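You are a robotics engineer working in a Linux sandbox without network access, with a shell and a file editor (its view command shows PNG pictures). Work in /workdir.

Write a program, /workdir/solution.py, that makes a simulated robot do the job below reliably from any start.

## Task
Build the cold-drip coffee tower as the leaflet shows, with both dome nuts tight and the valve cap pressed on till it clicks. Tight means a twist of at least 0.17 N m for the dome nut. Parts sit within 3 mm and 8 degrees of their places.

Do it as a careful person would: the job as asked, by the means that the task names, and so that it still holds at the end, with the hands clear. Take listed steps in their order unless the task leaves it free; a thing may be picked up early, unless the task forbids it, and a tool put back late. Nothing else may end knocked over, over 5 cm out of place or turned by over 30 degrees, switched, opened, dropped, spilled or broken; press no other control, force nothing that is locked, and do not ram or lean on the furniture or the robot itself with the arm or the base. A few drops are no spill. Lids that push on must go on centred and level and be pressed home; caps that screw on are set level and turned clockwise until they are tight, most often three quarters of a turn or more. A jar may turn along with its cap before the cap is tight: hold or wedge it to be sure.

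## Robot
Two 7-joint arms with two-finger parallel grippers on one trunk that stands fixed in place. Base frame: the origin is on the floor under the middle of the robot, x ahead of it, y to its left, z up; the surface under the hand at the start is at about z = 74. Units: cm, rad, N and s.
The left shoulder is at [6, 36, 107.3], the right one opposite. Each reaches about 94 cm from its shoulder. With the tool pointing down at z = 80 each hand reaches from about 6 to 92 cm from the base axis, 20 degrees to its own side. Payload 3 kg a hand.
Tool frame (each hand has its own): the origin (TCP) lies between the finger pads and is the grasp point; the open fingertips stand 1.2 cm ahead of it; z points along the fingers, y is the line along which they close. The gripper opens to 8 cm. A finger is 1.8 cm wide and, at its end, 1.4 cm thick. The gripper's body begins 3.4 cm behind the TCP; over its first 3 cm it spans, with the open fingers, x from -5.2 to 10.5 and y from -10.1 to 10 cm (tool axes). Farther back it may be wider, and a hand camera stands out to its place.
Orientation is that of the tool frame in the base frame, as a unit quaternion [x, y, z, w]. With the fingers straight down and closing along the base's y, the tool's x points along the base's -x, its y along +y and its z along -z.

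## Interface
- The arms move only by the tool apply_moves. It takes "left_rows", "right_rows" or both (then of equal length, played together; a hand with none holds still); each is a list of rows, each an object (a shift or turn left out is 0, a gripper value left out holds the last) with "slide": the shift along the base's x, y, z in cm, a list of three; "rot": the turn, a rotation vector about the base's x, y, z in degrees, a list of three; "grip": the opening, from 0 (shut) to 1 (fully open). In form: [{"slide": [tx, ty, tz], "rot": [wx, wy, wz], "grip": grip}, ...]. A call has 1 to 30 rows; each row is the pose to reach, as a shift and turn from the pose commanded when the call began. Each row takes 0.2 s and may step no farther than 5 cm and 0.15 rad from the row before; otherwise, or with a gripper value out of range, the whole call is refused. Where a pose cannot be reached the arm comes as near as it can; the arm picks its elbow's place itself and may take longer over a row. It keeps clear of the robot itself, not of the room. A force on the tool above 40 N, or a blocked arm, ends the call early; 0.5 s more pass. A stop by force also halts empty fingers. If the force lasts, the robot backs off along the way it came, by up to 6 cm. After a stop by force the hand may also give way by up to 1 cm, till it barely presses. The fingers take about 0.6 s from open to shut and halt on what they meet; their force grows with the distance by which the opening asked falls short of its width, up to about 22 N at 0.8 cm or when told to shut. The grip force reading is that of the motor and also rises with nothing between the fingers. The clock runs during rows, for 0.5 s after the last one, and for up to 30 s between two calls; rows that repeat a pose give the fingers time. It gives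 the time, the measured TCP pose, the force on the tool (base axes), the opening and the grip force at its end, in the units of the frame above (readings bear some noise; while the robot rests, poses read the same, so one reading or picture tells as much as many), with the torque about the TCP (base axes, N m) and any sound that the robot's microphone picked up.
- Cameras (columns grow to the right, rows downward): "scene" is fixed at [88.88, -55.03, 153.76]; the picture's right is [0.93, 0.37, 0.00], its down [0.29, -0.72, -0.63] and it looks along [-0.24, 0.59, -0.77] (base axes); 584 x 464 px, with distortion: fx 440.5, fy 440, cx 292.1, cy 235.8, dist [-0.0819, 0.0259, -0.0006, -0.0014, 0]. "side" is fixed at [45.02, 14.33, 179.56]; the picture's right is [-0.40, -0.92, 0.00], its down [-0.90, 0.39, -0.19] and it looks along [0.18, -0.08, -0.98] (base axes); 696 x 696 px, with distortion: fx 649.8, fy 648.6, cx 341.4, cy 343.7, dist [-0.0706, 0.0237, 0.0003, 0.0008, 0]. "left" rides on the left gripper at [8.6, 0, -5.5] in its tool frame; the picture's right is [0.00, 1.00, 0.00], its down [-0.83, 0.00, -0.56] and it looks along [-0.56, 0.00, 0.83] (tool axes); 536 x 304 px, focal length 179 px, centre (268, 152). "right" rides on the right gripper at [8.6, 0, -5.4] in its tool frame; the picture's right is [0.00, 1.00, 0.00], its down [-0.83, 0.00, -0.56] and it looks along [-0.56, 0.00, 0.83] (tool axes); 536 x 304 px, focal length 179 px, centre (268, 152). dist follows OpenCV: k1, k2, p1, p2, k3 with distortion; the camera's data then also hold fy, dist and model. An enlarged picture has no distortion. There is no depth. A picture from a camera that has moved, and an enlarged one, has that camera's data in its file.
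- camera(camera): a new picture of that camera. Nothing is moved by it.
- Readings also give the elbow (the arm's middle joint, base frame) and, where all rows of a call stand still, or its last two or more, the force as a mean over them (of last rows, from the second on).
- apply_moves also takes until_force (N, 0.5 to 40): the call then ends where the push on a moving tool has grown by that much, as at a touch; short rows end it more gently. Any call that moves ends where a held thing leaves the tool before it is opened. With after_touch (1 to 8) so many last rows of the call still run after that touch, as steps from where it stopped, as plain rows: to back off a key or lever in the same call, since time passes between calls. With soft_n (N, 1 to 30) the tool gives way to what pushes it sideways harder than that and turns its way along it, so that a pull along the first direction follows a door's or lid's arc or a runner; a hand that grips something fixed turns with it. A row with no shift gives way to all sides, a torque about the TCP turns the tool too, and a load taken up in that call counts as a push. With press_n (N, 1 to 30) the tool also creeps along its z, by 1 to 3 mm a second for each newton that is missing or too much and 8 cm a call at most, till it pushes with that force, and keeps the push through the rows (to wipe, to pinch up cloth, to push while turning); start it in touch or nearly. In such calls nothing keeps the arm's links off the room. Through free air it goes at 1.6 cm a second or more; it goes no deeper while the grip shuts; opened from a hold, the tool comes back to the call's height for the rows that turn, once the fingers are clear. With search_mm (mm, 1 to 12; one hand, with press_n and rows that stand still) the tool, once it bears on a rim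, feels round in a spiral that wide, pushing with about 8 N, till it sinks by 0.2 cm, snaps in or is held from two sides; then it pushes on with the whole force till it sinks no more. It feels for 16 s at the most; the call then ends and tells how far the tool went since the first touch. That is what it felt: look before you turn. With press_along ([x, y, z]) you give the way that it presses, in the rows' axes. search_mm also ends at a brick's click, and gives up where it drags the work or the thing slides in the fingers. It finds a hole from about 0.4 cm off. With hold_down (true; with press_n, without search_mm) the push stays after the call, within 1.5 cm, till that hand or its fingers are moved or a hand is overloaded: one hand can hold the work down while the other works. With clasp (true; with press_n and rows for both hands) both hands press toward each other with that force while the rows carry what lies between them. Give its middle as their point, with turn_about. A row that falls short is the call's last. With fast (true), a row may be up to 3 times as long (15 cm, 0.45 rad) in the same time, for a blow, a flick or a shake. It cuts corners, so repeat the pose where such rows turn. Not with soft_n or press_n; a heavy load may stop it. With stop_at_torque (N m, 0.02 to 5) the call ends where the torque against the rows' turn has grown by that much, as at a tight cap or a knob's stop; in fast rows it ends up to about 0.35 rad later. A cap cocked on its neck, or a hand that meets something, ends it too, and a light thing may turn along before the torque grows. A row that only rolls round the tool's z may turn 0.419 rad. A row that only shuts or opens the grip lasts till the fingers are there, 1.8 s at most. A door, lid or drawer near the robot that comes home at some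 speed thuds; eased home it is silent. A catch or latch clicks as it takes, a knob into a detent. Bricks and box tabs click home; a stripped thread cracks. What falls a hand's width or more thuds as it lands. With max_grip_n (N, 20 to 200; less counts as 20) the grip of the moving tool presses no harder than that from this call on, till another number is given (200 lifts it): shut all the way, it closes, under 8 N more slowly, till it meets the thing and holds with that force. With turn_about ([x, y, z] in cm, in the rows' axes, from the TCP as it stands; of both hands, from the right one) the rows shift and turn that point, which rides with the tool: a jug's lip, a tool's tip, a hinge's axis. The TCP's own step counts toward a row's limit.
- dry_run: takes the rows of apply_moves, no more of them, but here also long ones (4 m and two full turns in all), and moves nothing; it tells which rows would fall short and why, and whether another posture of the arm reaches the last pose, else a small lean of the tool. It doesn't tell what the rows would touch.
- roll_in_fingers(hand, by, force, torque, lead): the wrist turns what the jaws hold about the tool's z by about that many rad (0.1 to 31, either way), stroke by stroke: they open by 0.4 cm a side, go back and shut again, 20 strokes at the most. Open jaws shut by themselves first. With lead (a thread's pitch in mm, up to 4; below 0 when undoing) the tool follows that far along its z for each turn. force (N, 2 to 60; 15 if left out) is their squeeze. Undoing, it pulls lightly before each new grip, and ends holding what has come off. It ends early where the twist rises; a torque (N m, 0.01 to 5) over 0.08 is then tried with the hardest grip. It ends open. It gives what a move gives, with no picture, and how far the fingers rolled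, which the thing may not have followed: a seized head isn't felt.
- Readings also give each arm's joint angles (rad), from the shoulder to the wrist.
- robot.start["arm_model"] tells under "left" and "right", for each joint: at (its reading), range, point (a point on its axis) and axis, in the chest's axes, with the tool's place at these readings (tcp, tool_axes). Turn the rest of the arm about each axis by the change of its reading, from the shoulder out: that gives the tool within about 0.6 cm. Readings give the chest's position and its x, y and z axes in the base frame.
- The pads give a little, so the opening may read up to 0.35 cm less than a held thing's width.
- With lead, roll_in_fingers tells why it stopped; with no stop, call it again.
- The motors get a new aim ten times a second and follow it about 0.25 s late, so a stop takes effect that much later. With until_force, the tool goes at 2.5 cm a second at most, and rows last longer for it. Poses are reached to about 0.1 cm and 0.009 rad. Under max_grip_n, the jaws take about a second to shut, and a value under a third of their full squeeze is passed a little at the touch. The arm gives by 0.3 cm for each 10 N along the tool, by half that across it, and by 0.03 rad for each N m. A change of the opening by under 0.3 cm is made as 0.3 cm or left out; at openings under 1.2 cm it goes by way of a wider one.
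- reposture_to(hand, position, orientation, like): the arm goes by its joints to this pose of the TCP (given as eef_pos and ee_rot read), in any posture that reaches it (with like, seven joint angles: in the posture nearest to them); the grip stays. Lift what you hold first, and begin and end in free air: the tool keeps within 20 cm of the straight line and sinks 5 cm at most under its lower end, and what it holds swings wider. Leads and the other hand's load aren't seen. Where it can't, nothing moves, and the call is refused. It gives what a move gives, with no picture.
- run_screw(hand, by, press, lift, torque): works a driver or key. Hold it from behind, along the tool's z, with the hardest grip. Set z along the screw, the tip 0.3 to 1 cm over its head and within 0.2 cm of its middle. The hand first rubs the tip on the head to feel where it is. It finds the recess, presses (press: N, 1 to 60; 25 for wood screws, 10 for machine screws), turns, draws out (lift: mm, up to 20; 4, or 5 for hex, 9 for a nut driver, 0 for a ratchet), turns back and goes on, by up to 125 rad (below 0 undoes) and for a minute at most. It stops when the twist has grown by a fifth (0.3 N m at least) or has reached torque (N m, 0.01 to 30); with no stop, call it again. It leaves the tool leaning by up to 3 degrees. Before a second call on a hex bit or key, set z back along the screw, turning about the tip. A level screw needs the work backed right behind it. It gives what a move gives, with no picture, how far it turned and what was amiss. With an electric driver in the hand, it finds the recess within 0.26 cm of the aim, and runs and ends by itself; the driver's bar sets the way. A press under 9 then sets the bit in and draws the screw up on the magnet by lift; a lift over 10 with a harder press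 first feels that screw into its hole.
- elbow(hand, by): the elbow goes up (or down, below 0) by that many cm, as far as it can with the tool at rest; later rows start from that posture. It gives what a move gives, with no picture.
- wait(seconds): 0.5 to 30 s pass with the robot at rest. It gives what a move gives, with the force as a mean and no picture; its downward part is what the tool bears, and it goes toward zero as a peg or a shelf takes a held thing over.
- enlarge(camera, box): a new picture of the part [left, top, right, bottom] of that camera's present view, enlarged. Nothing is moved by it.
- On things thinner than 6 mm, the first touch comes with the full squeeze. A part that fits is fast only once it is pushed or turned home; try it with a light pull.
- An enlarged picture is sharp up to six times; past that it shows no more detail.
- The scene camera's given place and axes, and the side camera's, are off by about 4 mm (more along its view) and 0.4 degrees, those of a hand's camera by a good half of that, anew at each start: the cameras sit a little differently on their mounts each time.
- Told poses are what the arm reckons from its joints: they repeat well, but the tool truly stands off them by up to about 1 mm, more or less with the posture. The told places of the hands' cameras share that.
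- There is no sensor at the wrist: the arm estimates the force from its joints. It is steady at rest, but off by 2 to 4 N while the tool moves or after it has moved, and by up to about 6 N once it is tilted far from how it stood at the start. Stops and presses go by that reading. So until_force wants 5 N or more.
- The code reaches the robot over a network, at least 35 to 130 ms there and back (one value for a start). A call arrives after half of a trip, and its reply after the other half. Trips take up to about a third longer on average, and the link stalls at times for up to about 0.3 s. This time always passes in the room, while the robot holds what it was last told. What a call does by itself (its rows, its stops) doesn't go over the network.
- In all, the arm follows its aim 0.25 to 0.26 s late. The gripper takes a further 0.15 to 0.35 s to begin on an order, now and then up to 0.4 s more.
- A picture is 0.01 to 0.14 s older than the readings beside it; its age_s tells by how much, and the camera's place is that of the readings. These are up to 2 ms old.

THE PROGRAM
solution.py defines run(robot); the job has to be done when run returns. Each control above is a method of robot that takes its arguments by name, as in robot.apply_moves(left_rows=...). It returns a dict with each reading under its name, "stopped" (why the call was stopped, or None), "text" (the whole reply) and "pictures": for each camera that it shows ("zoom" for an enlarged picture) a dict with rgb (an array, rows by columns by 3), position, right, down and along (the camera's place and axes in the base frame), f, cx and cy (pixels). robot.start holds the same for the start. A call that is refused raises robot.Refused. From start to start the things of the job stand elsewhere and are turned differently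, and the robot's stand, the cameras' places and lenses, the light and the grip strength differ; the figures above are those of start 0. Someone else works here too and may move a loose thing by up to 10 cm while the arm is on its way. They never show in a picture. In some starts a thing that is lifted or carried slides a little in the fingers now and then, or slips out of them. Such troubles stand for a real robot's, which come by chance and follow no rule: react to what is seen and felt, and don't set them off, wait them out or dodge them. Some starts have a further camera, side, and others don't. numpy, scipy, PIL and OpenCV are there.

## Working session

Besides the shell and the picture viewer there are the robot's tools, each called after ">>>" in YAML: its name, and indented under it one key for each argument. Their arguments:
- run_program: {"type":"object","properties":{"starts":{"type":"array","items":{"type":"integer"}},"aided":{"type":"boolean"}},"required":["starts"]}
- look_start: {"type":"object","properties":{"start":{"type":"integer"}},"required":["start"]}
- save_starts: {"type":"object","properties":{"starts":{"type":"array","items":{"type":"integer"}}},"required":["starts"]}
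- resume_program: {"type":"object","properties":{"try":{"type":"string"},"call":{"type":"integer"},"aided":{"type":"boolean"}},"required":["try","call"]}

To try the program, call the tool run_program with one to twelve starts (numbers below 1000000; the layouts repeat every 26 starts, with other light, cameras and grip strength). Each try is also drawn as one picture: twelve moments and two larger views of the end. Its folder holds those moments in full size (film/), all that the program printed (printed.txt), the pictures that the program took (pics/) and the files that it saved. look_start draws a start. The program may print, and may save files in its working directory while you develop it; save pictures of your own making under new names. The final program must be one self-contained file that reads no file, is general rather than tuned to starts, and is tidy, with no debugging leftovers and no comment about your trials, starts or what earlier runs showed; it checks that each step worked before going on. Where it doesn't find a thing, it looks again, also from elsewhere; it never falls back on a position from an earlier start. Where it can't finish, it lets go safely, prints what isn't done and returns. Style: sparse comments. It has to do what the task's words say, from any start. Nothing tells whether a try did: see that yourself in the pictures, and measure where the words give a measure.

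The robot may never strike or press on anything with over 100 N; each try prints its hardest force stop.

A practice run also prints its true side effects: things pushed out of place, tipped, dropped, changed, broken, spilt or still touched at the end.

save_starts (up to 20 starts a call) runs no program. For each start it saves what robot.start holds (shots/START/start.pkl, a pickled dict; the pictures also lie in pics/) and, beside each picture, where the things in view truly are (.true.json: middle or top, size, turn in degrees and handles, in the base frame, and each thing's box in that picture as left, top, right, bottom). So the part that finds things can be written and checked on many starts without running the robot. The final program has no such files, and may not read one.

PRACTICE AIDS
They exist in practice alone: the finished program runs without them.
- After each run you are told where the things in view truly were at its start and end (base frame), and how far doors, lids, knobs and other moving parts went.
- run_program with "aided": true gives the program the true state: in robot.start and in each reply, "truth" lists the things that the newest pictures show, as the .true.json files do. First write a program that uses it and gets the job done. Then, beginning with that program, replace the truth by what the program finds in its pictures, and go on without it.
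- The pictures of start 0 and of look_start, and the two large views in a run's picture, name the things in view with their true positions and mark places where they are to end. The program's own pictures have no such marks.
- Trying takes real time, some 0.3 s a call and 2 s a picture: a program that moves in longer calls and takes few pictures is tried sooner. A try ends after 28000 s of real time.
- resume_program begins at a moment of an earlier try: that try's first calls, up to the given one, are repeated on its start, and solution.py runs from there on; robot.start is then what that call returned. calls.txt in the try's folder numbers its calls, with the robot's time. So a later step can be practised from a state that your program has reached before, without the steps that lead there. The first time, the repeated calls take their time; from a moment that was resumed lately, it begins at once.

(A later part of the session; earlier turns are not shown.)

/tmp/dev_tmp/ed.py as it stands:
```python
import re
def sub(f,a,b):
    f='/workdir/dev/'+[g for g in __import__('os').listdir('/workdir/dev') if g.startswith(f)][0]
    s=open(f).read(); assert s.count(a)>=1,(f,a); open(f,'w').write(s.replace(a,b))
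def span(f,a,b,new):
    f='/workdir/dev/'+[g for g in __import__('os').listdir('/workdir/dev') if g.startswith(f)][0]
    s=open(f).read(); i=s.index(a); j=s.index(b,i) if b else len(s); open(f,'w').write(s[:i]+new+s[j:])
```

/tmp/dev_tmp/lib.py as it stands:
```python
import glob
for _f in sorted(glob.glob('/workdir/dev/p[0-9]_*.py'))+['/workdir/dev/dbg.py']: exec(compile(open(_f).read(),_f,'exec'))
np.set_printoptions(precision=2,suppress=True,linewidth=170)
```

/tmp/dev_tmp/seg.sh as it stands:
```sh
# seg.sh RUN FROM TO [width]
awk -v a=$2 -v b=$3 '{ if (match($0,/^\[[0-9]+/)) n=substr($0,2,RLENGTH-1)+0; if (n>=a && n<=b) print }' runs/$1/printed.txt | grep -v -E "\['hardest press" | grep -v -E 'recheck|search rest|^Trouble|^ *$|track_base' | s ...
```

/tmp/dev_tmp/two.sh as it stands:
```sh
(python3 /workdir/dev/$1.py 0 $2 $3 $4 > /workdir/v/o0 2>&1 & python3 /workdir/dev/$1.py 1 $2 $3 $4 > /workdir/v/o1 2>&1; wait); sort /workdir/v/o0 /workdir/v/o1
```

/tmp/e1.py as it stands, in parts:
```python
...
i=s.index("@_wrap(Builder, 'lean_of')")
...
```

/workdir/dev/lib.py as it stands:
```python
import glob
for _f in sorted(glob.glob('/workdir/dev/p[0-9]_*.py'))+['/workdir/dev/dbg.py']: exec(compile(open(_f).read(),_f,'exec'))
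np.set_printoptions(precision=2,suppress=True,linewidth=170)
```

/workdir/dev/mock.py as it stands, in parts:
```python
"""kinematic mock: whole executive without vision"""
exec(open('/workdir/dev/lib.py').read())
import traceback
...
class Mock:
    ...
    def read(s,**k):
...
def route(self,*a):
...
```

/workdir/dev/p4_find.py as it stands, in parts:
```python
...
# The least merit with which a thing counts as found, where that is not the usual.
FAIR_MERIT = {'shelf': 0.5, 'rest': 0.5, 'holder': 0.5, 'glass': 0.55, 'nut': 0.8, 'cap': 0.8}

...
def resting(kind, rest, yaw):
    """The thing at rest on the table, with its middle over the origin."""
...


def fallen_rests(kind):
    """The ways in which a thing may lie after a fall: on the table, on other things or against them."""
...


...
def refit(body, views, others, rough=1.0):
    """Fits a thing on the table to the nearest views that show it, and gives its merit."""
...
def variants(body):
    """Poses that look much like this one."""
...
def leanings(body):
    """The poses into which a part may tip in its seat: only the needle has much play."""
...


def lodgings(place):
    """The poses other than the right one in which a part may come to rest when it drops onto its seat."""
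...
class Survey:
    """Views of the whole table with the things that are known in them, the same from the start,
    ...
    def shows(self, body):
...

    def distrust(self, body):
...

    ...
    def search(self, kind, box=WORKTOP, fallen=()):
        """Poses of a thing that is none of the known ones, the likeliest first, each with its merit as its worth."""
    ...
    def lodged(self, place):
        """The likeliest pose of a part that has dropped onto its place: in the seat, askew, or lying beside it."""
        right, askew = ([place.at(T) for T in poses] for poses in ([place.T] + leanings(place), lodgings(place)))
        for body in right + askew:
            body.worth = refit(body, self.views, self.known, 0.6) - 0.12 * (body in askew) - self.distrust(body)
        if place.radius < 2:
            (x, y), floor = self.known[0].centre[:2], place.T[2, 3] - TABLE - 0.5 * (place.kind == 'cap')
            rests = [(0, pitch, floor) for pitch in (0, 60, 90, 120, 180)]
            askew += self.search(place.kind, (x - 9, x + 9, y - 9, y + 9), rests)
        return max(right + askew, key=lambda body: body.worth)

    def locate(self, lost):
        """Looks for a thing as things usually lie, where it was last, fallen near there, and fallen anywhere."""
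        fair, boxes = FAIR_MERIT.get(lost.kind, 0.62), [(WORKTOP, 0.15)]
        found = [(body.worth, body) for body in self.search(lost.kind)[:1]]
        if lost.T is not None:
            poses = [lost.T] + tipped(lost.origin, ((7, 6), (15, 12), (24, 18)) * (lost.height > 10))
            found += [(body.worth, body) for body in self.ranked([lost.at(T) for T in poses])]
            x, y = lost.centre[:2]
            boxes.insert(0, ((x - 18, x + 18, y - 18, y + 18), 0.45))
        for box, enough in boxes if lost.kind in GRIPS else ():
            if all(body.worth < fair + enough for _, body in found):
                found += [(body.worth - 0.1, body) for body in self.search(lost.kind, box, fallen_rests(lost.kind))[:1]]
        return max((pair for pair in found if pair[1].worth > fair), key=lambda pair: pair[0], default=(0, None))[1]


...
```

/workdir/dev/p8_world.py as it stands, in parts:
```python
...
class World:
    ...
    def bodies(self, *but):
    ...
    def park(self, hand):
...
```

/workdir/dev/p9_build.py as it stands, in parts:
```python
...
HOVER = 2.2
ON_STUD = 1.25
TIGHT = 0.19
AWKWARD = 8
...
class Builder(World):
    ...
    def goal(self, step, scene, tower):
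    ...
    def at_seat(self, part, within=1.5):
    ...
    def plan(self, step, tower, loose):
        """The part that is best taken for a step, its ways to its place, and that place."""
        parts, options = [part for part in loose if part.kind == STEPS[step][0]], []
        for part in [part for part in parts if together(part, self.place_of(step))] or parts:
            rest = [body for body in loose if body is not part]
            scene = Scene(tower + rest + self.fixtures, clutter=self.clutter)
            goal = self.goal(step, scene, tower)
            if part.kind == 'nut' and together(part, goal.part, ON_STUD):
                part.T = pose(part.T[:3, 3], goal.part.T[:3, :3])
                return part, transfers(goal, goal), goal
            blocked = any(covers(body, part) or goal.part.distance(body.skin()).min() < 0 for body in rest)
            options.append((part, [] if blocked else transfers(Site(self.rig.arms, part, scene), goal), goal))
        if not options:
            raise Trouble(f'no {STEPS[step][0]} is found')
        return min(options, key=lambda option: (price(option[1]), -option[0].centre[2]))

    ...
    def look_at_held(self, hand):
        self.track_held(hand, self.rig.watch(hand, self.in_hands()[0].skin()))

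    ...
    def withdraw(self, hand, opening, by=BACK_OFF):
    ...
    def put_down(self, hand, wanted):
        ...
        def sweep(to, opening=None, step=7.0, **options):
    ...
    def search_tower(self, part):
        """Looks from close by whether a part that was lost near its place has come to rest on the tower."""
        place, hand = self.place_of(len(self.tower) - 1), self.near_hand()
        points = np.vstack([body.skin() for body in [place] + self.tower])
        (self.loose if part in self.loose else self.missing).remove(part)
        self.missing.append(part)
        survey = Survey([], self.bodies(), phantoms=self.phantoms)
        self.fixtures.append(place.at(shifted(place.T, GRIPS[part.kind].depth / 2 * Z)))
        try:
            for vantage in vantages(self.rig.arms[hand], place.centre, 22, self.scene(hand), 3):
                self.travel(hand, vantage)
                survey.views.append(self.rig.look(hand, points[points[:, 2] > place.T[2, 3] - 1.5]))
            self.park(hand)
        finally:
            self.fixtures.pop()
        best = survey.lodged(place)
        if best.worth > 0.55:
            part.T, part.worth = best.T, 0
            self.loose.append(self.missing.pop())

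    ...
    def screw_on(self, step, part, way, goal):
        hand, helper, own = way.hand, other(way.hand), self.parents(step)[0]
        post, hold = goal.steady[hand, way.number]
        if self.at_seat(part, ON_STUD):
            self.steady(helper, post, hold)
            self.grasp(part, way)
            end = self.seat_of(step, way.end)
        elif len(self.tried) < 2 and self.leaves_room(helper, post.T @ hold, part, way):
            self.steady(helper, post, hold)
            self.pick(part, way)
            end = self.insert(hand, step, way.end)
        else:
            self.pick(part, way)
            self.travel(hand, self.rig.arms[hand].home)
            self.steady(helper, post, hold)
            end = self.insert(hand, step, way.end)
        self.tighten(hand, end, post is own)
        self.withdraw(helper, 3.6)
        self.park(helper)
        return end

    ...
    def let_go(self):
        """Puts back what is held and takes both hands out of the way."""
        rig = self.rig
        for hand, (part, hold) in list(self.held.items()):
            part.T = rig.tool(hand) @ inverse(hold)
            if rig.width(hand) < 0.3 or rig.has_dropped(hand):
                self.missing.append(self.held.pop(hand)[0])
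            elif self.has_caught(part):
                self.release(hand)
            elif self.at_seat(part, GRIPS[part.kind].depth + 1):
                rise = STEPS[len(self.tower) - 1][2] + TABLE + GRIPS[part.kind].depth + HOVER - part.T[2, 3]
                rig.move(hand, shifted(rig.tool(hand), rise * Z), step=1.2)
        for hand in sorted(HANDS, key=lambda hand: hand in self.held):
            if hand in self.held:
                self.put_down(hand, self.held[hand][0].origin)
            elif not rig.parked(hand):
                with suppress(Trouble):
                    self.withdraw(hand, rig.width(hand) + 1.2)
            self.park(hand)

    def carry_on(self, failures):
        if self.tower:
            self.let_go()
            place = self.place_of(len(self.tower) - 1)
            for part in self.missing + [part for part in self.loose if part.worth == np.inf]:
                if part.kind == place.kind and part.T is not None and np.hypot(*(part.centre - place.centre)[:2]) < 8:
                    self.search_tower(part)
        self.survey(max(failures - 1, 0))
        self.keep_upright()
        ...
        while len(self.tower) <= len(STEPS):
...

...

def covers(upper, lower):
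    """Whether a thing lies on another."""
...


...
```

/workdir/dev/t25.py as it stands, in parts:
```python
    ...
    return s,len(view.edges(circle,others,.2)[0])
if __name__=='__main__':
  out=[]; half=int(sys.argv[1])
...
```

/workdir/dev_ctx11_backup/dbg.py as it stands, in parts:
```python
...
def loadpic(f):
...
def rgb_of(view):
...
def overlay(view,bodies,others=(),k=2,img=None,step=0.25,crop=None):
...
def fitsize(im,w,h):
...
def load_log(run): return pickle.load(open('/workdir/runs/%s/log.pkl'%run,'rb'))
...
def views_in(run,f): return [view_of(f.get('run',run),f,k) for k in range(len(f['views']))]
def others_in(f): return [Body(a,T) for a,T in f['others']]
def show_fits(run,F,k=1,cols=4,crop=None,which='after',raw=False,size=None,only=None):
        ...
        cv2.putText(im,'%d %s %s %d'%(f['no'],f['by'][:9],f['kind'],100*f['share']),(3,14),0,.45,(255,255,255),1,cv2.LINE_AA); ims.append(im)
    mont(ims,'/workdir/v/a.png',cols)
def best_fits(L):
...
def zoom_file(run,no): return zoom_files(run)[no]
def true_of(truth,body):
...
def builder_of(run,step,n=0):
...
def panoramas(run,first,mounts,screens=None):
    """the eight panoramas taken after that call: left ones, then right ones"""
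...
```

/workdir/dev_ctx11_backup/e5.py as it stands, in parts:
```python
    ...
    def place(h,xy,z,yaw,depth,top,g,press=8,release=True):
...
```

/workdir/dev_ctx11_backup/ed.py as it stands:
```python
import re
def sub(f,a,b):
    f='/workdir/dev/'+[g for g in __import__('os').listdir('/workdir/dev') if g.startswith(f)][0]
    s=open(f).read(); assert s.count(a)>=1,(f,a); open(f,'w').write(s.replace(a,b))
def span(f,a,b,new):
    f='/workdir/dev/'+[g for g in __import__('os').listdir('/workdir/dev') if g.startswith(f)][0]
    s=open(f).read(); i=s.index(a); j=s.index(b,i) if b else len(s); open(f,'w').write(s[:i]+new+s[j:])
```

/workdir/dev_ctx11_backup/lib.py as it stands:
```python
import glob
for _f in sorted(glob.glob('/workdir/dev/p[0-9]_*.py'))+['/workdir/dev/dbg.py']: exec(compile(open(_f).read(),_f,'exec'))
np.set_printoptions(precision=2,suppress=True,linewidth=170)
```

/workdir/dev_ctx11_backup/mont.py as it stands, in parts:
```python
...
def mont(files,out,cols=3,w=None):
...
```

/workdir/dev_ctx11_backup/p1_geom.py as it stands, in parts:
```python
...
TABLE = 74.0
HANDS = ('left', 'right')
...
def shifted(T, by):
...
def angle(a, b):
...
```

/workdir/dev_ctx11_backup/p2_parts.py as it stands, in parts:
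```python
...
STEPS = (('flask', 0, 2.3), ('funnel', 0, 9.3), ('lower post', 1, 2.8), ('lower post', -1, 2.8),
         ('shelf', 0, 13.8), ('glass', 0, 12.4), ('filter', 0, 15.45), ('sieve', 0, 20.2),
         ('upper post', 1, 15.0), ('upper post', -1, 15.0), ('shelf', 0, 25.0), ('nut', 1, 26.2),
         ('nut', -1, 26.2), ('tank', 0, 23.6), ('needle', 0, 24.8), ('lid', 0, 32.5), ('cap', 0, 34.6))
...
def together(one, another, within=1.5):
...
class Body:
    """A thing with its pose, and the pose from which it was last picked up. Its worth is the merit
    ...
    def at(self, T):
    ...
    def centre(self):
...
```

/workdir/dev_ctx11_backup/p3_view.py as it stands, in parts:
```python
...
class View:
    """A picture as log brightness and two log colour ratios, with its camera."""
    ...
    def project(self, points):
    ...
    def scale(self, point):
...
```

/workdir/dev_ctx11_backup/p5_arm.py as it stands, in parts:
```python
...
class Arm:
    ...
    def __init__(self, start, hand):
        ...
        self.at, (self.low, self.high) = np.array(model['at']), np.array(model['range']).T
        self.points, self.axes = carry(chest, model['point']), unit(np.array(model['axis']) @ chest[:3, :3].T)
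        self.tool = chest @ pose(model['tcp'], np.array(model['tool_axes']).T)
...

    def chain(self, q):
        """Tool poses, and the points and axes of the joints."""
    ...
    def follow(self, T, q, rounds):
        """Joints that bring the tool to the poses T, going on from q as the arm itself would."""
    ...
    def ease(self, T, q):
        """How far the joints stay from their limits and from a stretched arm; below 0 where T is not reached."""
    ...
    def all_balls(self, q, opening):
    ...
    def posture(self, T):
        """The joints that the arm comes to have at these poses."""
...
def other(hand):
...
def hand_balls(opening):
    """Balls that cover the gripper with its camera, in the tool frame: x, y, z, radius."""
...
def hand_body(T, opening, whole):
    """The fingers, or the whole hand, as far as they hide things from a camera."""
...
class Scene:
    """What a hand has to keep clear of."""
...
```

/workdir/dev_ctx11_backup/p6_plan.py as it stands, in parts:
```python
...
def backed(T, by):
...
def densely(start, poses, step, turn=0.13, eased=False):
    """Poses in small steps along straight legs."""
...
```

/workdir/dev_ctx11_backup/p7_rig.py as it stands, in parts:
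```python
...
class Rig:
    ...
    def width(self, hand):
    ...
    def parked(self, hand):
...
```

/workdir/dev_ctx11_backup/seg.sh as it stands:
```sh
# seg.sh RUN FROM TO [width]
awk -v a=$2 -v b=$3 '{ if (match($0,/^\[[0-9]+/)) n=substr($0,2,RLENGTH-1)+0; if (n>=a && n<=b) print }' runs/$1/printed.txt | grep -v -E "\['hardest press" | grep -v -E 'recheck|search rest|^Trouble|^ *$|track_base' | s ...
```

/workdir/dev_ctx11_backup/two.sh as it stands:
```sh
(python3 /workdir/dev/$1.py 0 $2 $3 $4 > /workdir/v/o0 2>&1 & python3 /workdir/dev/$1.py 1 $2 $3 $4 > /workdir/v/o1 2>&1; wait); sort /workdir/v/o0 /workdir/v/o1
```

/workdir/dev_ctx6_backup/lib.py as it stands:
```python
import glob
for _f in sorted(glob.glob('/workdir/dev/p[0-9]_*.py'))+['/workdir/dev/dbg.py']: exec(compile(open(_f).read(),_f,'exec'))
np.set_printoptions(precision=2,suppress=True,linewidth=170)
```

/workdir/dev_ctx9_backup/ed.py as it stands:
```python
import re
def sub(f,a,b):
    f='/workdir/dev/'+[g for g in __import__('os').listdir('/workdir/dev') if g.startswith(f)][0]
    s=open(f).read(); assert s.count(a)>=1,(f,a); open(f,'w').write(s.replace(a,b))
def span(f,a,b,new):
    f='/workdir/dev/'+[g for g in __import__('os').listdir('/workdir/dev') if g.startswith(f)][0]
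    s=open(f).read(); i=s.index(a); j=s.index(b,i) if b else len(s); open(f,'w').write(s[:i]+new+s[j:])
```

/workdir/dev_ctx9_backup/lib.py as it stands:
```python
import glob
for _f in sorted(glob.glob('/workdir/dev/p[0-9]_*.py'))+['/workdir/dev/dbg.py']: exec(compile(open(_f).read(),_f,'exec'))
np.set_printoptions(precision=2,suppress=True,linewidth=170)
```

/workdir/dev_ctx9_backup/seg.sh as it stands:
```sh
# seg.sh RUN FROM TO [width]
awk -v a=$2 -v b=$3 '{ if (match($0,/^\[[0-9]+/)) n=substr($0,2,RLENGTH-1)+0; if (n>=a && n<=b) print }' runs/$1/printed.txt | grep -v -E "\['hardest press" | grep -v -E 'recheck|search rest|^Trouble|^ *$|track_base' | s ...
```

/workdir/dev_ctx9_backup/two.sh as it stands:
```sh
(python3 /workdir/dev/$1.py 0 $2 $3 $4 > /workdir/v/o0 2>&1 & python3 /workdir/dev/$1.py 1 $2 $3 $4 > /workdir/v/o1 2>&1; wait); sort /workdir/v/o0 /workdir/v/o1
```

```bash
cd /workdir; export OMP_NUM_THREADS=1 OPENBLAS_NUM_THREADS=1; cat > dev/t29.py <<'E'
exec(open('/workdir/dev/lib.py').read())
def stuck(run,step,no,backs,n=0):
    B=builder_of(run,step,n); f=[f for f in load_log(run)['fits'] if f['no']<=no and f['by'] in('track_held','refit')][-1]; hand=f['views'][0][3]; T=f['views'][0][2][HANDS.index(hand)][0]
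    a=B.rig.arms[hand]; idle=B.rig.arms[other(hand)]; q=a.posture(T[None]); part=[p for p in B.loose if p.kind==STEPS[step][0]][0]
    sc=Scene(B.bodies(part),idle.all_balls(idle.home_joints,8.),B.clutter)
    for b in backs:
        q=a.follow(backed(T,b)[None],q,30); S=a.chain(q)[0][0]; t=time.time()
        try: r=len(a.route(q[0],S,a.home,sc,hand_balls(8.)))
        except Trouble: r='none'
        print(run,no,b,S[:3,3],'elbow %.2f'%q[0,3],'ease',a.ease(S[None],q),r,'%.1fs'%(time.time()-t))
        if r=='none' and '-v' in sys.argv: print(a.sweep(q[0],densely(S,[a.home],2.,.1),sc,hand_balls(8.))[0][:12])
stuck('034_start105',8,433,(0,5,8,11,14,17)); stuck('034_start105',16,1041,(0,2.5,5,8.5,12)); stuck('034_start113',16,1101,(0,3,6,9,12),-1)
E
python3 dev/t29.py -v; python3 - <<'E'
import re,glob,collections,numpy as np
S=collections.defaultdict(list)
for f in sorted(glob.glob('/workdir/runs/0[23]*/printed.txt')):
    if int(f.split('/')[3][:3])<22: continue
    seen=0
    for l in open(f):
        if 'calibrated' in l: seen+=1
        if 'STEP' in l or 'awkward' in l: break
        m=re.search(r'search ([a-z ]+?)\s+\[\((\S+),',l)
        if m and 'fallen' not in l: S[m[1],seen>0].append((float(m[2]),f.split('/')[3]))
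for k in sorted(S):
    v=sorted(S[k]); 
    if k[1] or k[0]=='base': print(k,len(v),'med %.2f'%np.median([x for x,_ in v]),[(x,r[:3]+r[9:]) for x,r in v[:5]])
E
```

```text
034_start105 433 0 [ 76.87   3.41 101.99] elbow 0.86 ease [0.18] 4 0.1s
034_start105 433 5 [ 76.04   3.35 106.92] elbow 0.79 ease [0.11] 4 0.1s
034_start105 433 8 [ 75.53   3.31 109.88] elbow 0.71 ease [0.03] 4 0.1s
034_start105 433 11 [ 75.03   3.27 112.83] elbow 0.50 ease [-0.18] 4 0.1s
034_start105 433 14 [ 74.11   2.98 115.59] elbow 0.55 ease [-0.13] 4 0.1s
034_start105 433 17 [ 72.95   2.53 118.18] elbow 0.57 ease [-0.11] 4 0.1s
034_start105 1041 0 [ 77.31  -3.67 113.42] elbow 0.86 ease [0.18] 1 0.1s
034_start105 1041 2.5 [ 76.9   -3.82 115.88] elbow 0.78 ease [0.1] 1 0.1s
034_start105 1041 5 [ 76.49  -3.97 118.34] elbow 0.64 ease [-0.04] 1 0.1s
034_start105 1041 8.5 [ 75.42  -4.41 121.5 ] elbow 0.56 ease [-0.12] 1 0.1s
034_start105 1041 12 [ 73.9   -5.05 124.35] elbow 0.57 ease [-0.11] 1 0.1s
034_start113 1101 0 [ 67.91   3.32 115.77] elbow 0.96 ease [0.28] 1 0.1s
034_start113 1101 3 [ 68.18   2.65 118.68] elbow 0.80 ease [0.12] 1 0.1s
034_start113 1101 6 [ 68.32   1.92 121.52] elbow 0.47 ease [-0.21] none 19.2s
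[-1. -1. -1. -1. -1. -1. -1. -1. -1. -1. -1. -1.]
034_start113 1101 9 [ 67.36   0.89 123.58] elbow 0.56 ease [-0.12] 1 0.1s
034_start113 1101 12 [ 67.42  -0.23 126.53] elbow 0.40 ease [-0.28] none 20.2s
[-1. -1. -1. -1. -1. -1. -1. -1. -1. -1. -1. -1.]
('base', False) 63 med 0.99 [(0.62, '034110'), (0.62, '034110'), (0.66, '02567'), (0.72, '02559'), (0.76, '02784')]
('base', True) 61 med 1.20 [(0.95, '02232'), (1.0, '034110'), (1.04, '0235'), (1.05, '02752'), (1.05, '02784')]
('cap', True) 70 med 1.26 [(1.08, '034110'), (1.09, '02232'), (1.09, '02466'), (1.15, '02226'), (1.15, '02243')]
('filter', True) 62 med 1.23 [(1.05, '02243'), (1.05, '02570'), (1.07, '02455'), (1.07, '034110'), (1.1, '0235')]
('flask', True) 61 med 0.98 [(0.73, '0235'), (0.86, '02559'), (0.86, '034108'), (0.88, '034110'), (0.89, '02229')]
('full rack', True) 61 med 1.03 [(0.92, '0232'), (0.94, '02561'), (0.95, '0322'), (0.96, '02243'), (0.96, '02789')]
('funnel', True) 71 med 1.33 [(0.87, '0320'), (0.91, '0330'), (0.92, '03213'), (0.92, '03313'), (1.01, '0322')]
('glass', True) 61 med 0.97 [(0.71, '034105'), (0.77, '02227'), (0.77, '02453'), (0.78, '02245'), (0.8, '0231')]
('holder', True) 61 med 0.79 [(0.69, '02245'), (0.69, '034110'), (0.71, '02463'), (0.71, '02554'), (0.72, '02570')]
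('leaflet', True) 61 med 1.19 [(1.0, '02565'), (1.02, '0234'), (1.03, '02453'), (1.03, '02570'), (1.09, '02227')]
('lid', True) 74 med 0.94 [(0.4, '0338'), (0.41, '0338'), (0.41, '0338'), (0.42, '0338'), (0.63, '03213')]
('lower post', True) 3 med 0.43 [(0.21, '0322'), (0.43, '0338'), (0.48, '03313')]
('nut', True) 133 med 1.25 [(0.59, '03213'), (0.79, '03319'), (0.81, '03319'), (1.0, '0320'), (1.0, '0338')]
('rest', True) 58 med 0.59 [(0.22, '02784'), (0.23, '0330'), (0.24, '0235'), (0.24, '02792'), (0.27, '02458')]
('shelf', True) 122 med 0.96 [(0.53, '02468'), (0.63, '02471'), (0.69, '02463'), (0.7, '02466'), (0.71, '02455')]
('sieve', True) 71 med 1.08 [(0.89, '0322'), (0.9, '03213'), (0.92, '03313'), (0.92, '03315'), (0.93, '0322')]
('tank', True) 61 med 0.96 [(0.79, '0235'), (0.82, '0234'), (0.83, '02556'), (0.83, '034108'), (0.85, '02559')]
('upper post', True) 3 med 0.24 [(0.24, '0322'), (0.24, '0322'), (0.51, '0338')]
```

```bash
cd /workdir; export OMP_NUM_THREADS=1 OPENBLAS_NUM_THREADS=1; python3 - <<'E'
exec(open('/workdir/dev/ed.py').read())
sub('p5',"""        self.points, self.axes = carry""","""        self.low[3] = 0.55  # The elbow, at full stretch.
        self.points, self.axes = carry""")
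sub('p4',"FAIR_MERIT = {'shelf'","FAIR_MERIT = {'base': 0.45, 'shelf'")
sub('p9',"if best.worth > 0.55:","if best.worth > 0.7:")
span('p9',"        for hand in sorted(HANDS, key=lambda hand: hand in self.held):","    def carry_on","""        for hand in [hand for hand in HANDS if hand not in self.held and not rig.parked(hand)]:
            with suppress(Trouble):
                self.withdraw(hand, rig.width(hand) + 1.2)
            with suppress(Trouble):
                self.park(hand)
        for hand in sorted(HANDS, key=lambda hand: hand in self.held):
            if hand in self.held:
                self.put_down(hand, self.held[hand][0].origin)
            self.park(hand)

""")
E
python3 dev/t29.py -v | tail -6; grep -h "search base" runs/0[23]*/printed.txt | grep -oE "\),\(([0-9.]+)|\), \(([0-9.]+)" | grep -oE "[0-9.]+" | sort -n | tail -3
cat > dev/t30.py <<'E'
exec(open('/workdir/dev/lib.py').read())
def tviews(run,t): return [View(loadpic(zoom_file(run,no)),m,[hand_body(*a) for a in sc]) for no,m,sc,h in t['views']]
if __name__=='__main__':
  ims=[]
  for run,no in [a.split(':') for a in sys.argv[1:]]:
    run='034_start'+run; t=[t for t in load_log(run)['towers'] if t['no']==int(no)][0]
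    for v in tviews(run,t):
        im=fitsize(overlay(v,[Body(t['kind'],t['after'])],others_in(t),k=1,step=.5),420,260); cv2.putText(im,'%s %s %s'%(run[9:],no,t['kind']),(3,14),0,.45,(255,255,255),1); ims.append(im[...,::-1])
  mont([i[...,::-1] for i in ims],'/workdir/v/a.png',3)
E
python3 dev/t30.py 106:485 110:913 108:833 113:1048
```

```text
034_start105 1041 12 [ 72.58  -5.7  111.73] elbow 0.55 ease [-0.13] 1 0.1s
034_start113 1101 0 [ 67.91   3.32 115.77] elbow 0.96 ease [0.28] 1 0.1s
034_start113 1101 3 [ 68.18   2.65 118.68] elbow 0.80 ease [0.12] 1 0.1s
034_start113 1101 6 [ 67.43   2.7  118.35] elbow 0.55 ease [-0.13] 1 0.1s
034_start113 1101 9 [ 64.43   2.47 112.64] elbow 0.55 ease [-0.13] 2 0.1s
034_start113 1101 12 [ 61.24   1.06 108.88] elbow 0.55 ease [-0.13] 2 0.1s
0.55
0.56
0.59
```

View /workdir/v/a.png

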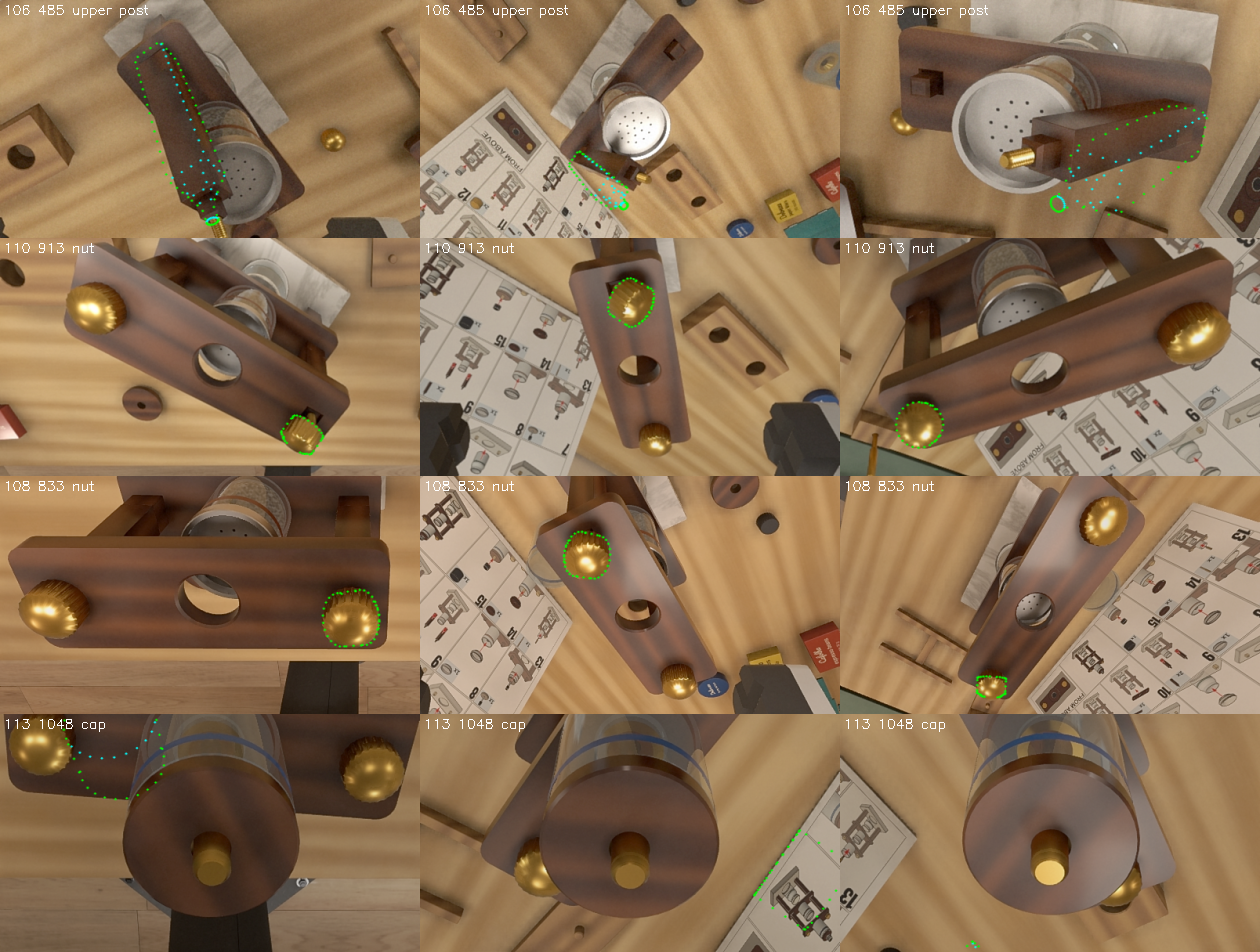

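```bash
cd /workdir; export OMP_NUM_THREADS=1 OPENBLAS_NUM_THREADS=1; python3 - <<'E'
exec(open('/workdir/dev/ed.py').read())
span('p4',"        if place.radius < 2:\n            (x, y), floor","        return max(right","""        if all(body.worth < 0.85 for body in right + askew):
            (x, y), floor = place.centre[:2], place.T[2, 3] - TABLE
            rests = [(roll, pitch, floor + lift) for roll, pitch, lift in fallen_rests(place.kind)]
            askew += self.search(place.kind, (x - 9, x + 9, y - 9, y + 9), rests)
""")
sub('p9',"if part.kind == 'nut' and together(part, goal.part, ON_STUD):","if is_on_stud(part, goal.part):")
sub('p9',"if self.at_seat(part, ON_STUD):","if is_on_stud(part, goal.part):")
sub('p9','ON_STUD = 1.25\n','')
sub('p9','def covers(upper','''def is_on_stud(part, place):
    return part.kind == 'nut' and together(part, place, 1.25) and angle(part.T[:3, 2], Z) < 20


def covers(upper''')
E
cat > dev/t31.py <<'E'
exec(open('/workdir/dev/t30.py').read().split("if __name__")[0])
half=int(sys.argv[1])
for run in sorted(os.path.basename(r) for r in glob.glob('/workdir/runs/034_*'))[half::2]:
    for t in load_log(run).get('towers',[]):
        if t['worth']>.85 and not t['empty'] and t['worth']!=0: continue
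        t0=time.time(); p=Body(t['kind'],t['place']); b=Survey(tviews(run,t),others_in(t)).lodged(p); tr=true_of(t['truth'],b)
        print('E' if t['empty'] else 'D',t['kind'],'%.2f'%b.worth,run[9:],t['no'],b.centre-p.centre,int(angle(b.T[:3,2],Z)),'' if t['empty'] or not tr else (b.centre-tr['centre'],tr['tilt']),'%.0fs'%(time.time()-t0))
E
sh dev/two.sh t31 | awk '$1=="D" || $0 ~ / 0\.[5-9][0-9] 1[01]/' | cut -c1-130; sh dev/seg.sh 034_start106 486 660 150 | grep -E "upper post" | head -8
```

```text
D cap 0.39 105 1063 [-3.62  4.41  2.18] 42  6s
D cap 0.53 113 1096 [-1.34  4.12  3.67] 90  6s
D cap 0.54 113 1073 [-1.34  4.09  3.64] 90  6s
D cap 0.58 113 1048 [-1.34  4.11  3.64] 90  6s
D filter 0.79 107 546 [-0.17 -0.17  0.  ] 0 (array([-0.16, -0.04, -0.22]), 0) 13s
D lower post 0.95 107 252 [ 5.54 -0.08 -6.07] 70 (array([-2.59,  0.06,  0.7 ]), 110) 21s
D nut 0.41 110 954 [-4.14  2.09  3.93] 87  9s
D nut 0.46 110 1120 [-4.21  1.8   3.97] 112  9s
D upper post 1.10 106 485 [-2.99  0.05  0.19] 29 (array([-0.09, -0.06, -0.19]), 29) 17s
E cap 0.50 111 1022 [-2.98 -4.71  3.54] 68  6s
E funnel 0.65 107 176 [-3.08  0.18  3.53] 51  7s
E needle 0.56 109 906 [-1.49  8.34  1.16] 10  16s
E needle 0.58 108 1047 [-2.2  -7.43  2.22] 14  17s
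E needle 0.59 111 923 [ 2.94 -1.91  5.78] 10  16s
E sieve 0.60 113 379 [-2.81 -3.22  4.81] 131  8s
E sieve 0.64 108 425 [-2.02  3.11  4.5 ] 131  8s
E sieve 0.68 106 406 [4.39 0.26 3.97] 117  8s
[535] search upper post [(0.35,[73.9,-55.4,82.8],0),(0.28,[37.1,-25.9,82.8],0)]
[535] search upper post fallen [(0.76,[74.0,-4.5,83.4],6),(0.74,[74.0,-4.5,85.0],4)]
[535] search upper post fallen [(0.85,[73.9,-4.6,82.7],175),(0.77,[73.6,-4.6,82.7],175)]
[535] awkward [('upper post',inf),('lid',9.2)]
[535] STEP 8 upper post real 940
[535] pick upper post [73.35 -28.7 81.1 ] tilt 0 right cost 0.8 lean 10/10 hold [0. 0. 9.5] to [74.6 -2.61 88.92]
[538] refit upper post v2 merit 1.31 share 0.47 moved [0.2 -0.01 -0. ] ERR [-0.05 -0.11 0. ] tilt 0.0/0 yaw -0.4
[549] held upper post shares [([40],40,9)] slid(tool) [-0. 0. 0.] swung [-0.13 -0.07 -0. ] w 1.94 v2 ERR [-0.02 -0.03 -0.01] tilt 0.1/1 yaw -0.5
```

```bash
cd /workdir; export OMP_NUM_THREADS=1 OPENBLAS_NUM_THREADS=1; python3 - <<'E'
exec(open('/workdir/dev/ed.py').read())
span('p4',"        right, askew = (","    def locate","""        right, askew = ([place.at(T) for T in poses] for poses in ([place.T] + leanings(place), lodgings(place)))
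        for body in right + askew:
            body.worth = refit(body, self.views, self.known, 0.6) - self.distrust(body)
        (x, y), floor = place.centre[:2], place.T[2, 3] - TABLE
        if floor > 5 and all(body.worth < 0.9 for body in right + askew):
            rests = [(roll, pitch, floor + lift) for roll, pitch, lift in fallen_rests(place.kind)]
            askew += self.search(place.kind, (x - 9, x + 9, y - 9, y + 9), rests)
        for body in askew:
            body.worth -= 0.12
        return max(right + askew, key=lambda body: body.worth)

""")
E
sh dev/seg.sh 034_start105 1100 1130 170 | head -12; echo; sh dev/seg.sh 034_start110 913 1240 150 | grep -E "nut|TROUBLE" | head -24; ls runs/034_start110/film | tail -4
```

```text
[1113] search cap [(0.98,[89.7,-43.1,74.9],0),(0.39,[80.2,-55.5,74.9],0)]
[1113] search cap fallen [(0.44,[92.9,-16.2,75.2],89),(0.44,[92.9,-16.2,75.2],90)]
[1115] lean frame v2 share 0.64 moved [0.05 0.09 -0.02] turn [-0.01 0.09 -0.22] 
[1115] lean no [64,28,24,25,22] ERR [0.22 0.12 -0.08] tilt 0.4/0 yaw 0.5
[1115] awkward [('cap',8.1)]
[1115] STEP 16 cap real 2734
[1115] pick cap [89.74 -43.08 74.9 ] tilt 0 right cost 8.1 lean 20/19 hold [0. 0. 1.75] to [77.25 -3.6 108.52]
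[1118] refit cap v2 merit 0.95 share 0.32 moved [0.24 0.03 0. ] 
[1122] feel 10 met False left [-0.11 -0.06 -0.07] F [1.7,-0.3,1.3]
[1126] TROUBLE ('the cap is not in the fingers',) carry_on>do_step>set_on>pick>grasp>close_on
Not done: step 17,the cap.
[1129] END tower 16 real 2743

[913] search nut fallen [(1.38,[69.0,-7.7,101.5],46),(1.24,[69.0,-8.1,101.4],84)]
[913] LODGED nut worth 1.38 [-0.32 0.16 0.8 ] tilt 46 3 
[915] awkward [('nut',6.4)]
[915] STEP 12 nut real 2139
[926] refit nut v1 merit 0.52 share 0.36 moved [-0.07 -0.19 0. ] 
[934] TROUBLE ('the nut is not in the fingers',) build>carry_on>do_step>screw_on>grasp>close_on
[954] search nut fallen [(0.4,[76.9,-5.0,100.7],91),(0.4,[66.4,-3.9,101.0],88)]
[954] LODGED nut worth 0.40 [6.42 3.9 0.62] tilt 91 3 
[1004] search nut [(0.58,[53.2,-4.2,74.9],0),(0.19,[38.2,45.5,74.9],0)]
[1004] search nut fallen [(0.75,[53.2,-4.2,75.5],41),(0.7,[53.1,-4.4,74.9],0)]
[1004] search nut fallen [(0.68,[53.2,-4.2,74.9],0),(0.67,[53.0,-4.1,75.2],89)]
[1054] search nut [(0.46,[53.0,-4.2,74.9],0),(0.4,[40.1,38.6,74.9],0)]
[1054] search nut fallen [(0.57,[52.9,-4.1,75.2],89),(0.53,[53.0,-4.3,75.2],89)]
[1054] search nut fallen [(0.78,[39.9,56.7,78.7],90),(0.78,[39.9,56.7,78.8],90)]
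[1104] search nut [(0.29,[41.3,-9.3,74.9],0),(0.29,[41.5,42.4,74.9],0)]
[1104] search nut fallen [(0.51,[51.9,-3.3,78.6],86),(0.5,[51.9,-3.3,78.5],86)]
[1104] search nut fallen [(0.41,[39.1,-23.1,75.2],89),(0.41,[39.1,-23.1,75.2],89)]
[1106] STEP 12 nut real 2505
[1106] TROUBLE ('no nut is found',) run>build>carry_on>do_step>plan
[1120] search nut fallen [(0.4,[75.8,-7.3,101.2],94),(0.4,[75.7,-7.2,101.3],93)]
[1120] LODGED nut worth 0.40 [5.73 1.9 1.14] tilt 94 3 
[1170] search nut [(0.33,[40.0,56.4,74.9],0),(0.31,[60.4,43.5,74.9],0)]
[1170] search nut fallen [(0.4,[51.3,-3.7,78.7],156),(0.39,[51.6,-3.8,78.8],83)]
[1170] search nut fallen [(0.81,[39.9,56.7,78.7],90),(0.81,[39.9,56.6,78.7],90)]
08_1297s.png
09_1514s.png
10_1789s.png
11_2021s.png
```

```bash
cd /workdir; export OMP_NUM_THREADS=1 OPENBLAS_NUM_THREADS=1; python3 - <<'E'
exec(open('/workdir/dev/lib.py').read())
ims=[]
run='034_start105'; f=[f for f in load_log(run)['fits'] if f['no']==1118 and f['by']=='refit'][-1]
for v in views_in(run,f): ims.append(fitsize(overlay(v,[Body('cap',f['after'])],others_in(f),k=1),420,260))
run='034_start110'; M=load_log(run)['states'][0]['mounts']; V=panoramas(run,955,M); p=np.array([53.2,-4.2,75.])
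for v in sorted(V,key=lambda v:np.linalg.norm(v.eye-p)):
    uv=v.project(p).astype(int)
    if v.shows(uv,60) and len(ims)<6: ims.append(fitsize(np.ascontiguousarray(rgb_of(v)[max(uv[1]-90,0):uv[1]+90,max(uv[0]-140,0):uv[0]+140]),420,260))
mont(ims,'/workdir/v/a.png',3)
E
```

```text
Traceback (most recent call last):
  File "<stdin>", line 3, in <module>
IndexError: list index out of range
```

View /workdir/v/a.png

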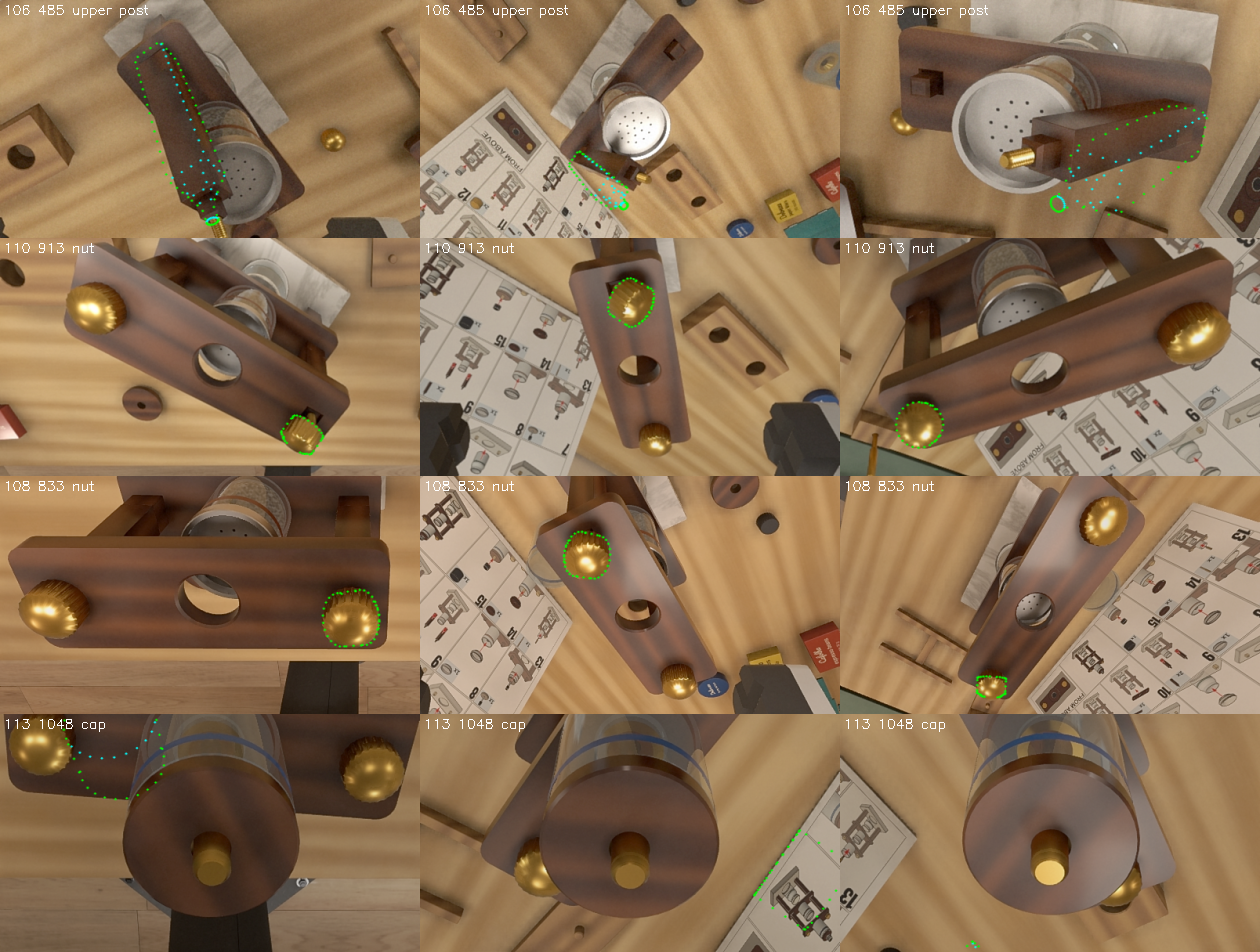

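```bash
cd /workdir; export OMP_NUM_THREADS=1 OPENBLAS_NUM_THREADS=1; python3 - <<'E'
exec(open('/workdir/dev/lib.py').read())
ims=[]
run='034_start105'; f=[f for f in load_log(run)['fits'] if f['no']<=1118 and f['by']=='refit'][-1]
for v in views_in(run,f): ims.append(fitsize(overlay(v,[Body('cap',f['after'])],others_in(f),k=1),420,260))
run='034_start110'; M=load_log(run)['states'][0]['mounts']; V=panoramas(run,955,M); p=np.array([53.2,-4.2,75.])
for v in sorted(V,key=lambda v:np.linalg.norm(v.eye-p)):
    uv=v.project(p).astype(int)
    if v.shows(uv,60) and len(ims)<6: ims.append(fitsize(np.ascontiguousarray(rgb_of(v)[max(uv[1]-90,0):uv[1]+90,max(uv[0]-140,0):uv[0]+140]),420,260))
mont(ims,'/workdir/v/a.png',3)
E
```

```text
(no output)
```

View /workdir/v/a.png

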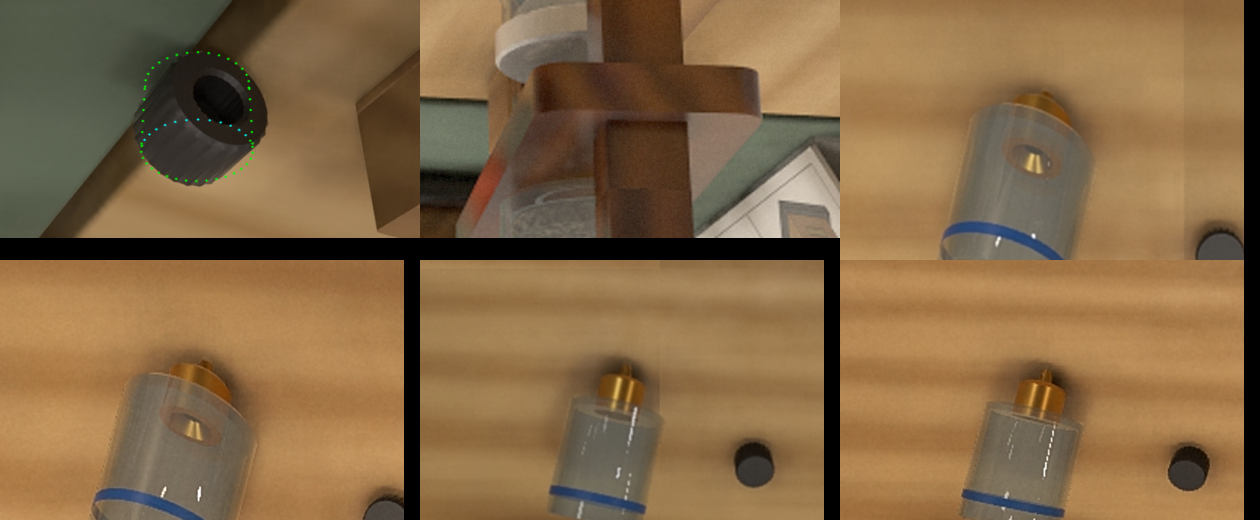

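```bash
cd /workdir; export OMP_NUM_THREADS=1 OPENBLAS_NUM_THREADS=1; cat > dev/t32.py <<'E'
exec(open('/workdir/dev/lib.py').read())
half=int(sys.argv[1])
runs=sorted(os.path.basename(r) for r in glob.glob('/workdir/runs/0*') if os.path.exists(r+'/log.pkl') and int(os.path.basename(r)[:3])>=22)
for run in runs[half::2]:
    try: L=load_log(run)
    except Exception: continue
    for f in best_fits(L):
        if f['by']=='refit' and f['kind'] in ('nut','cap') and f['share']>.15 and f['views'][0][0]:
            try: V=views_in(run,f)
            except Exception: continue
            b=Body(f['kind'],f['after']); O=others_in(f)
            if V[0].scale(b.centre)<15: continue
            m=refit(b,V,O,.7); C=[b.at(T) for T in variants(b)[:12]+[shifted(resting(b.kind,(0,0,0),0).T,b.centre*(1,1,0))]]
            M=[refit(c,V,O) for c in C]; k=np.argmax(M)
            print('%.2f'%(M[k]-m),'m %.2f'%m,b.kind,run,f['no'],'share %.2f'%f['share'],int(angle(b.T[:3,2],Z)),'->',int(angle(C[k].T[:3,2],Z)),C[k].centre-b.centre)
E
sh dev/two.sh t32 > v/t32.txt; wc -l v/t32.txt; sort -rn v/t32.txt | head -16
```

```text
331 v/t32.txt
0.45 m 0.95 cap 034_start105 1117 share 0.32 0 -> 89 [-0.08  0.04  0.29]
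0.31 m 1.08 cap 033_start19 450 share 0.32 37 -> 0 [-0.66 -0.63 -0.68]
0.20 m 0.63 nut 024_start55 1757 share 0.34 90 -> 89 [0.12 0.08 0.  ]
0.20 m 0.56 nut 024_start55 1377 share 0.26 2 -> 89 [-0.07  0.22 -1.1 ]
0.12 m 1.03 nut 024_start55 1215 share 0.48 90 -> 89 [ 0.    0.43 -0.  ]
0.12 m 0.31 nut 023_start5 154 share 0.41 0 -> 89 [-0.3   0.16  0.35]
0.11 m 1.45 nut 025_start65 759 share 0.49 0 -> 0 [-0.02  0.01 -0.  ]
0.11 m 0.65 nut 024_start55 1567 share 0.36 90 -> 90 [-0.35 -0.01 -0.  ]
0.11 m 0.00 nut 034_start106 708 share 0.83 0 -> 90 [-0.13  0.25  0.35]
0.09 m 1.39 nut 025_start65 779 share 0.53 0 -> 0 [ 0.09 -0.04 -0.  ]
0.06 m 1.03 nut 024_start55 1830 share 0.42 0 -> 0 [ 0.61 -0.31 -0.  ]
0.05 m 1.26 nut 033_start19 828 share 0.39 0 -> 89 [ 0.05 -0.22  0.35]
0.04 m 1.42 cap 024_start71 158 share 0.40 0 -> 0 [ 0.36  0.08 -0.  ]
0.04 m 1.25 nut 031_start86 845 share 0.57 0 -> 90 [-0.04  0.56  0.35]
0.03 m 0.72 nut 024_start55 1626 share 0.35 90 -> 90 [-0.17  0.12  0.  ]
0.02 m 1.46 nut 022_start38 616 share 0.74 0 -> 0 [-0. -0.  0.]
```

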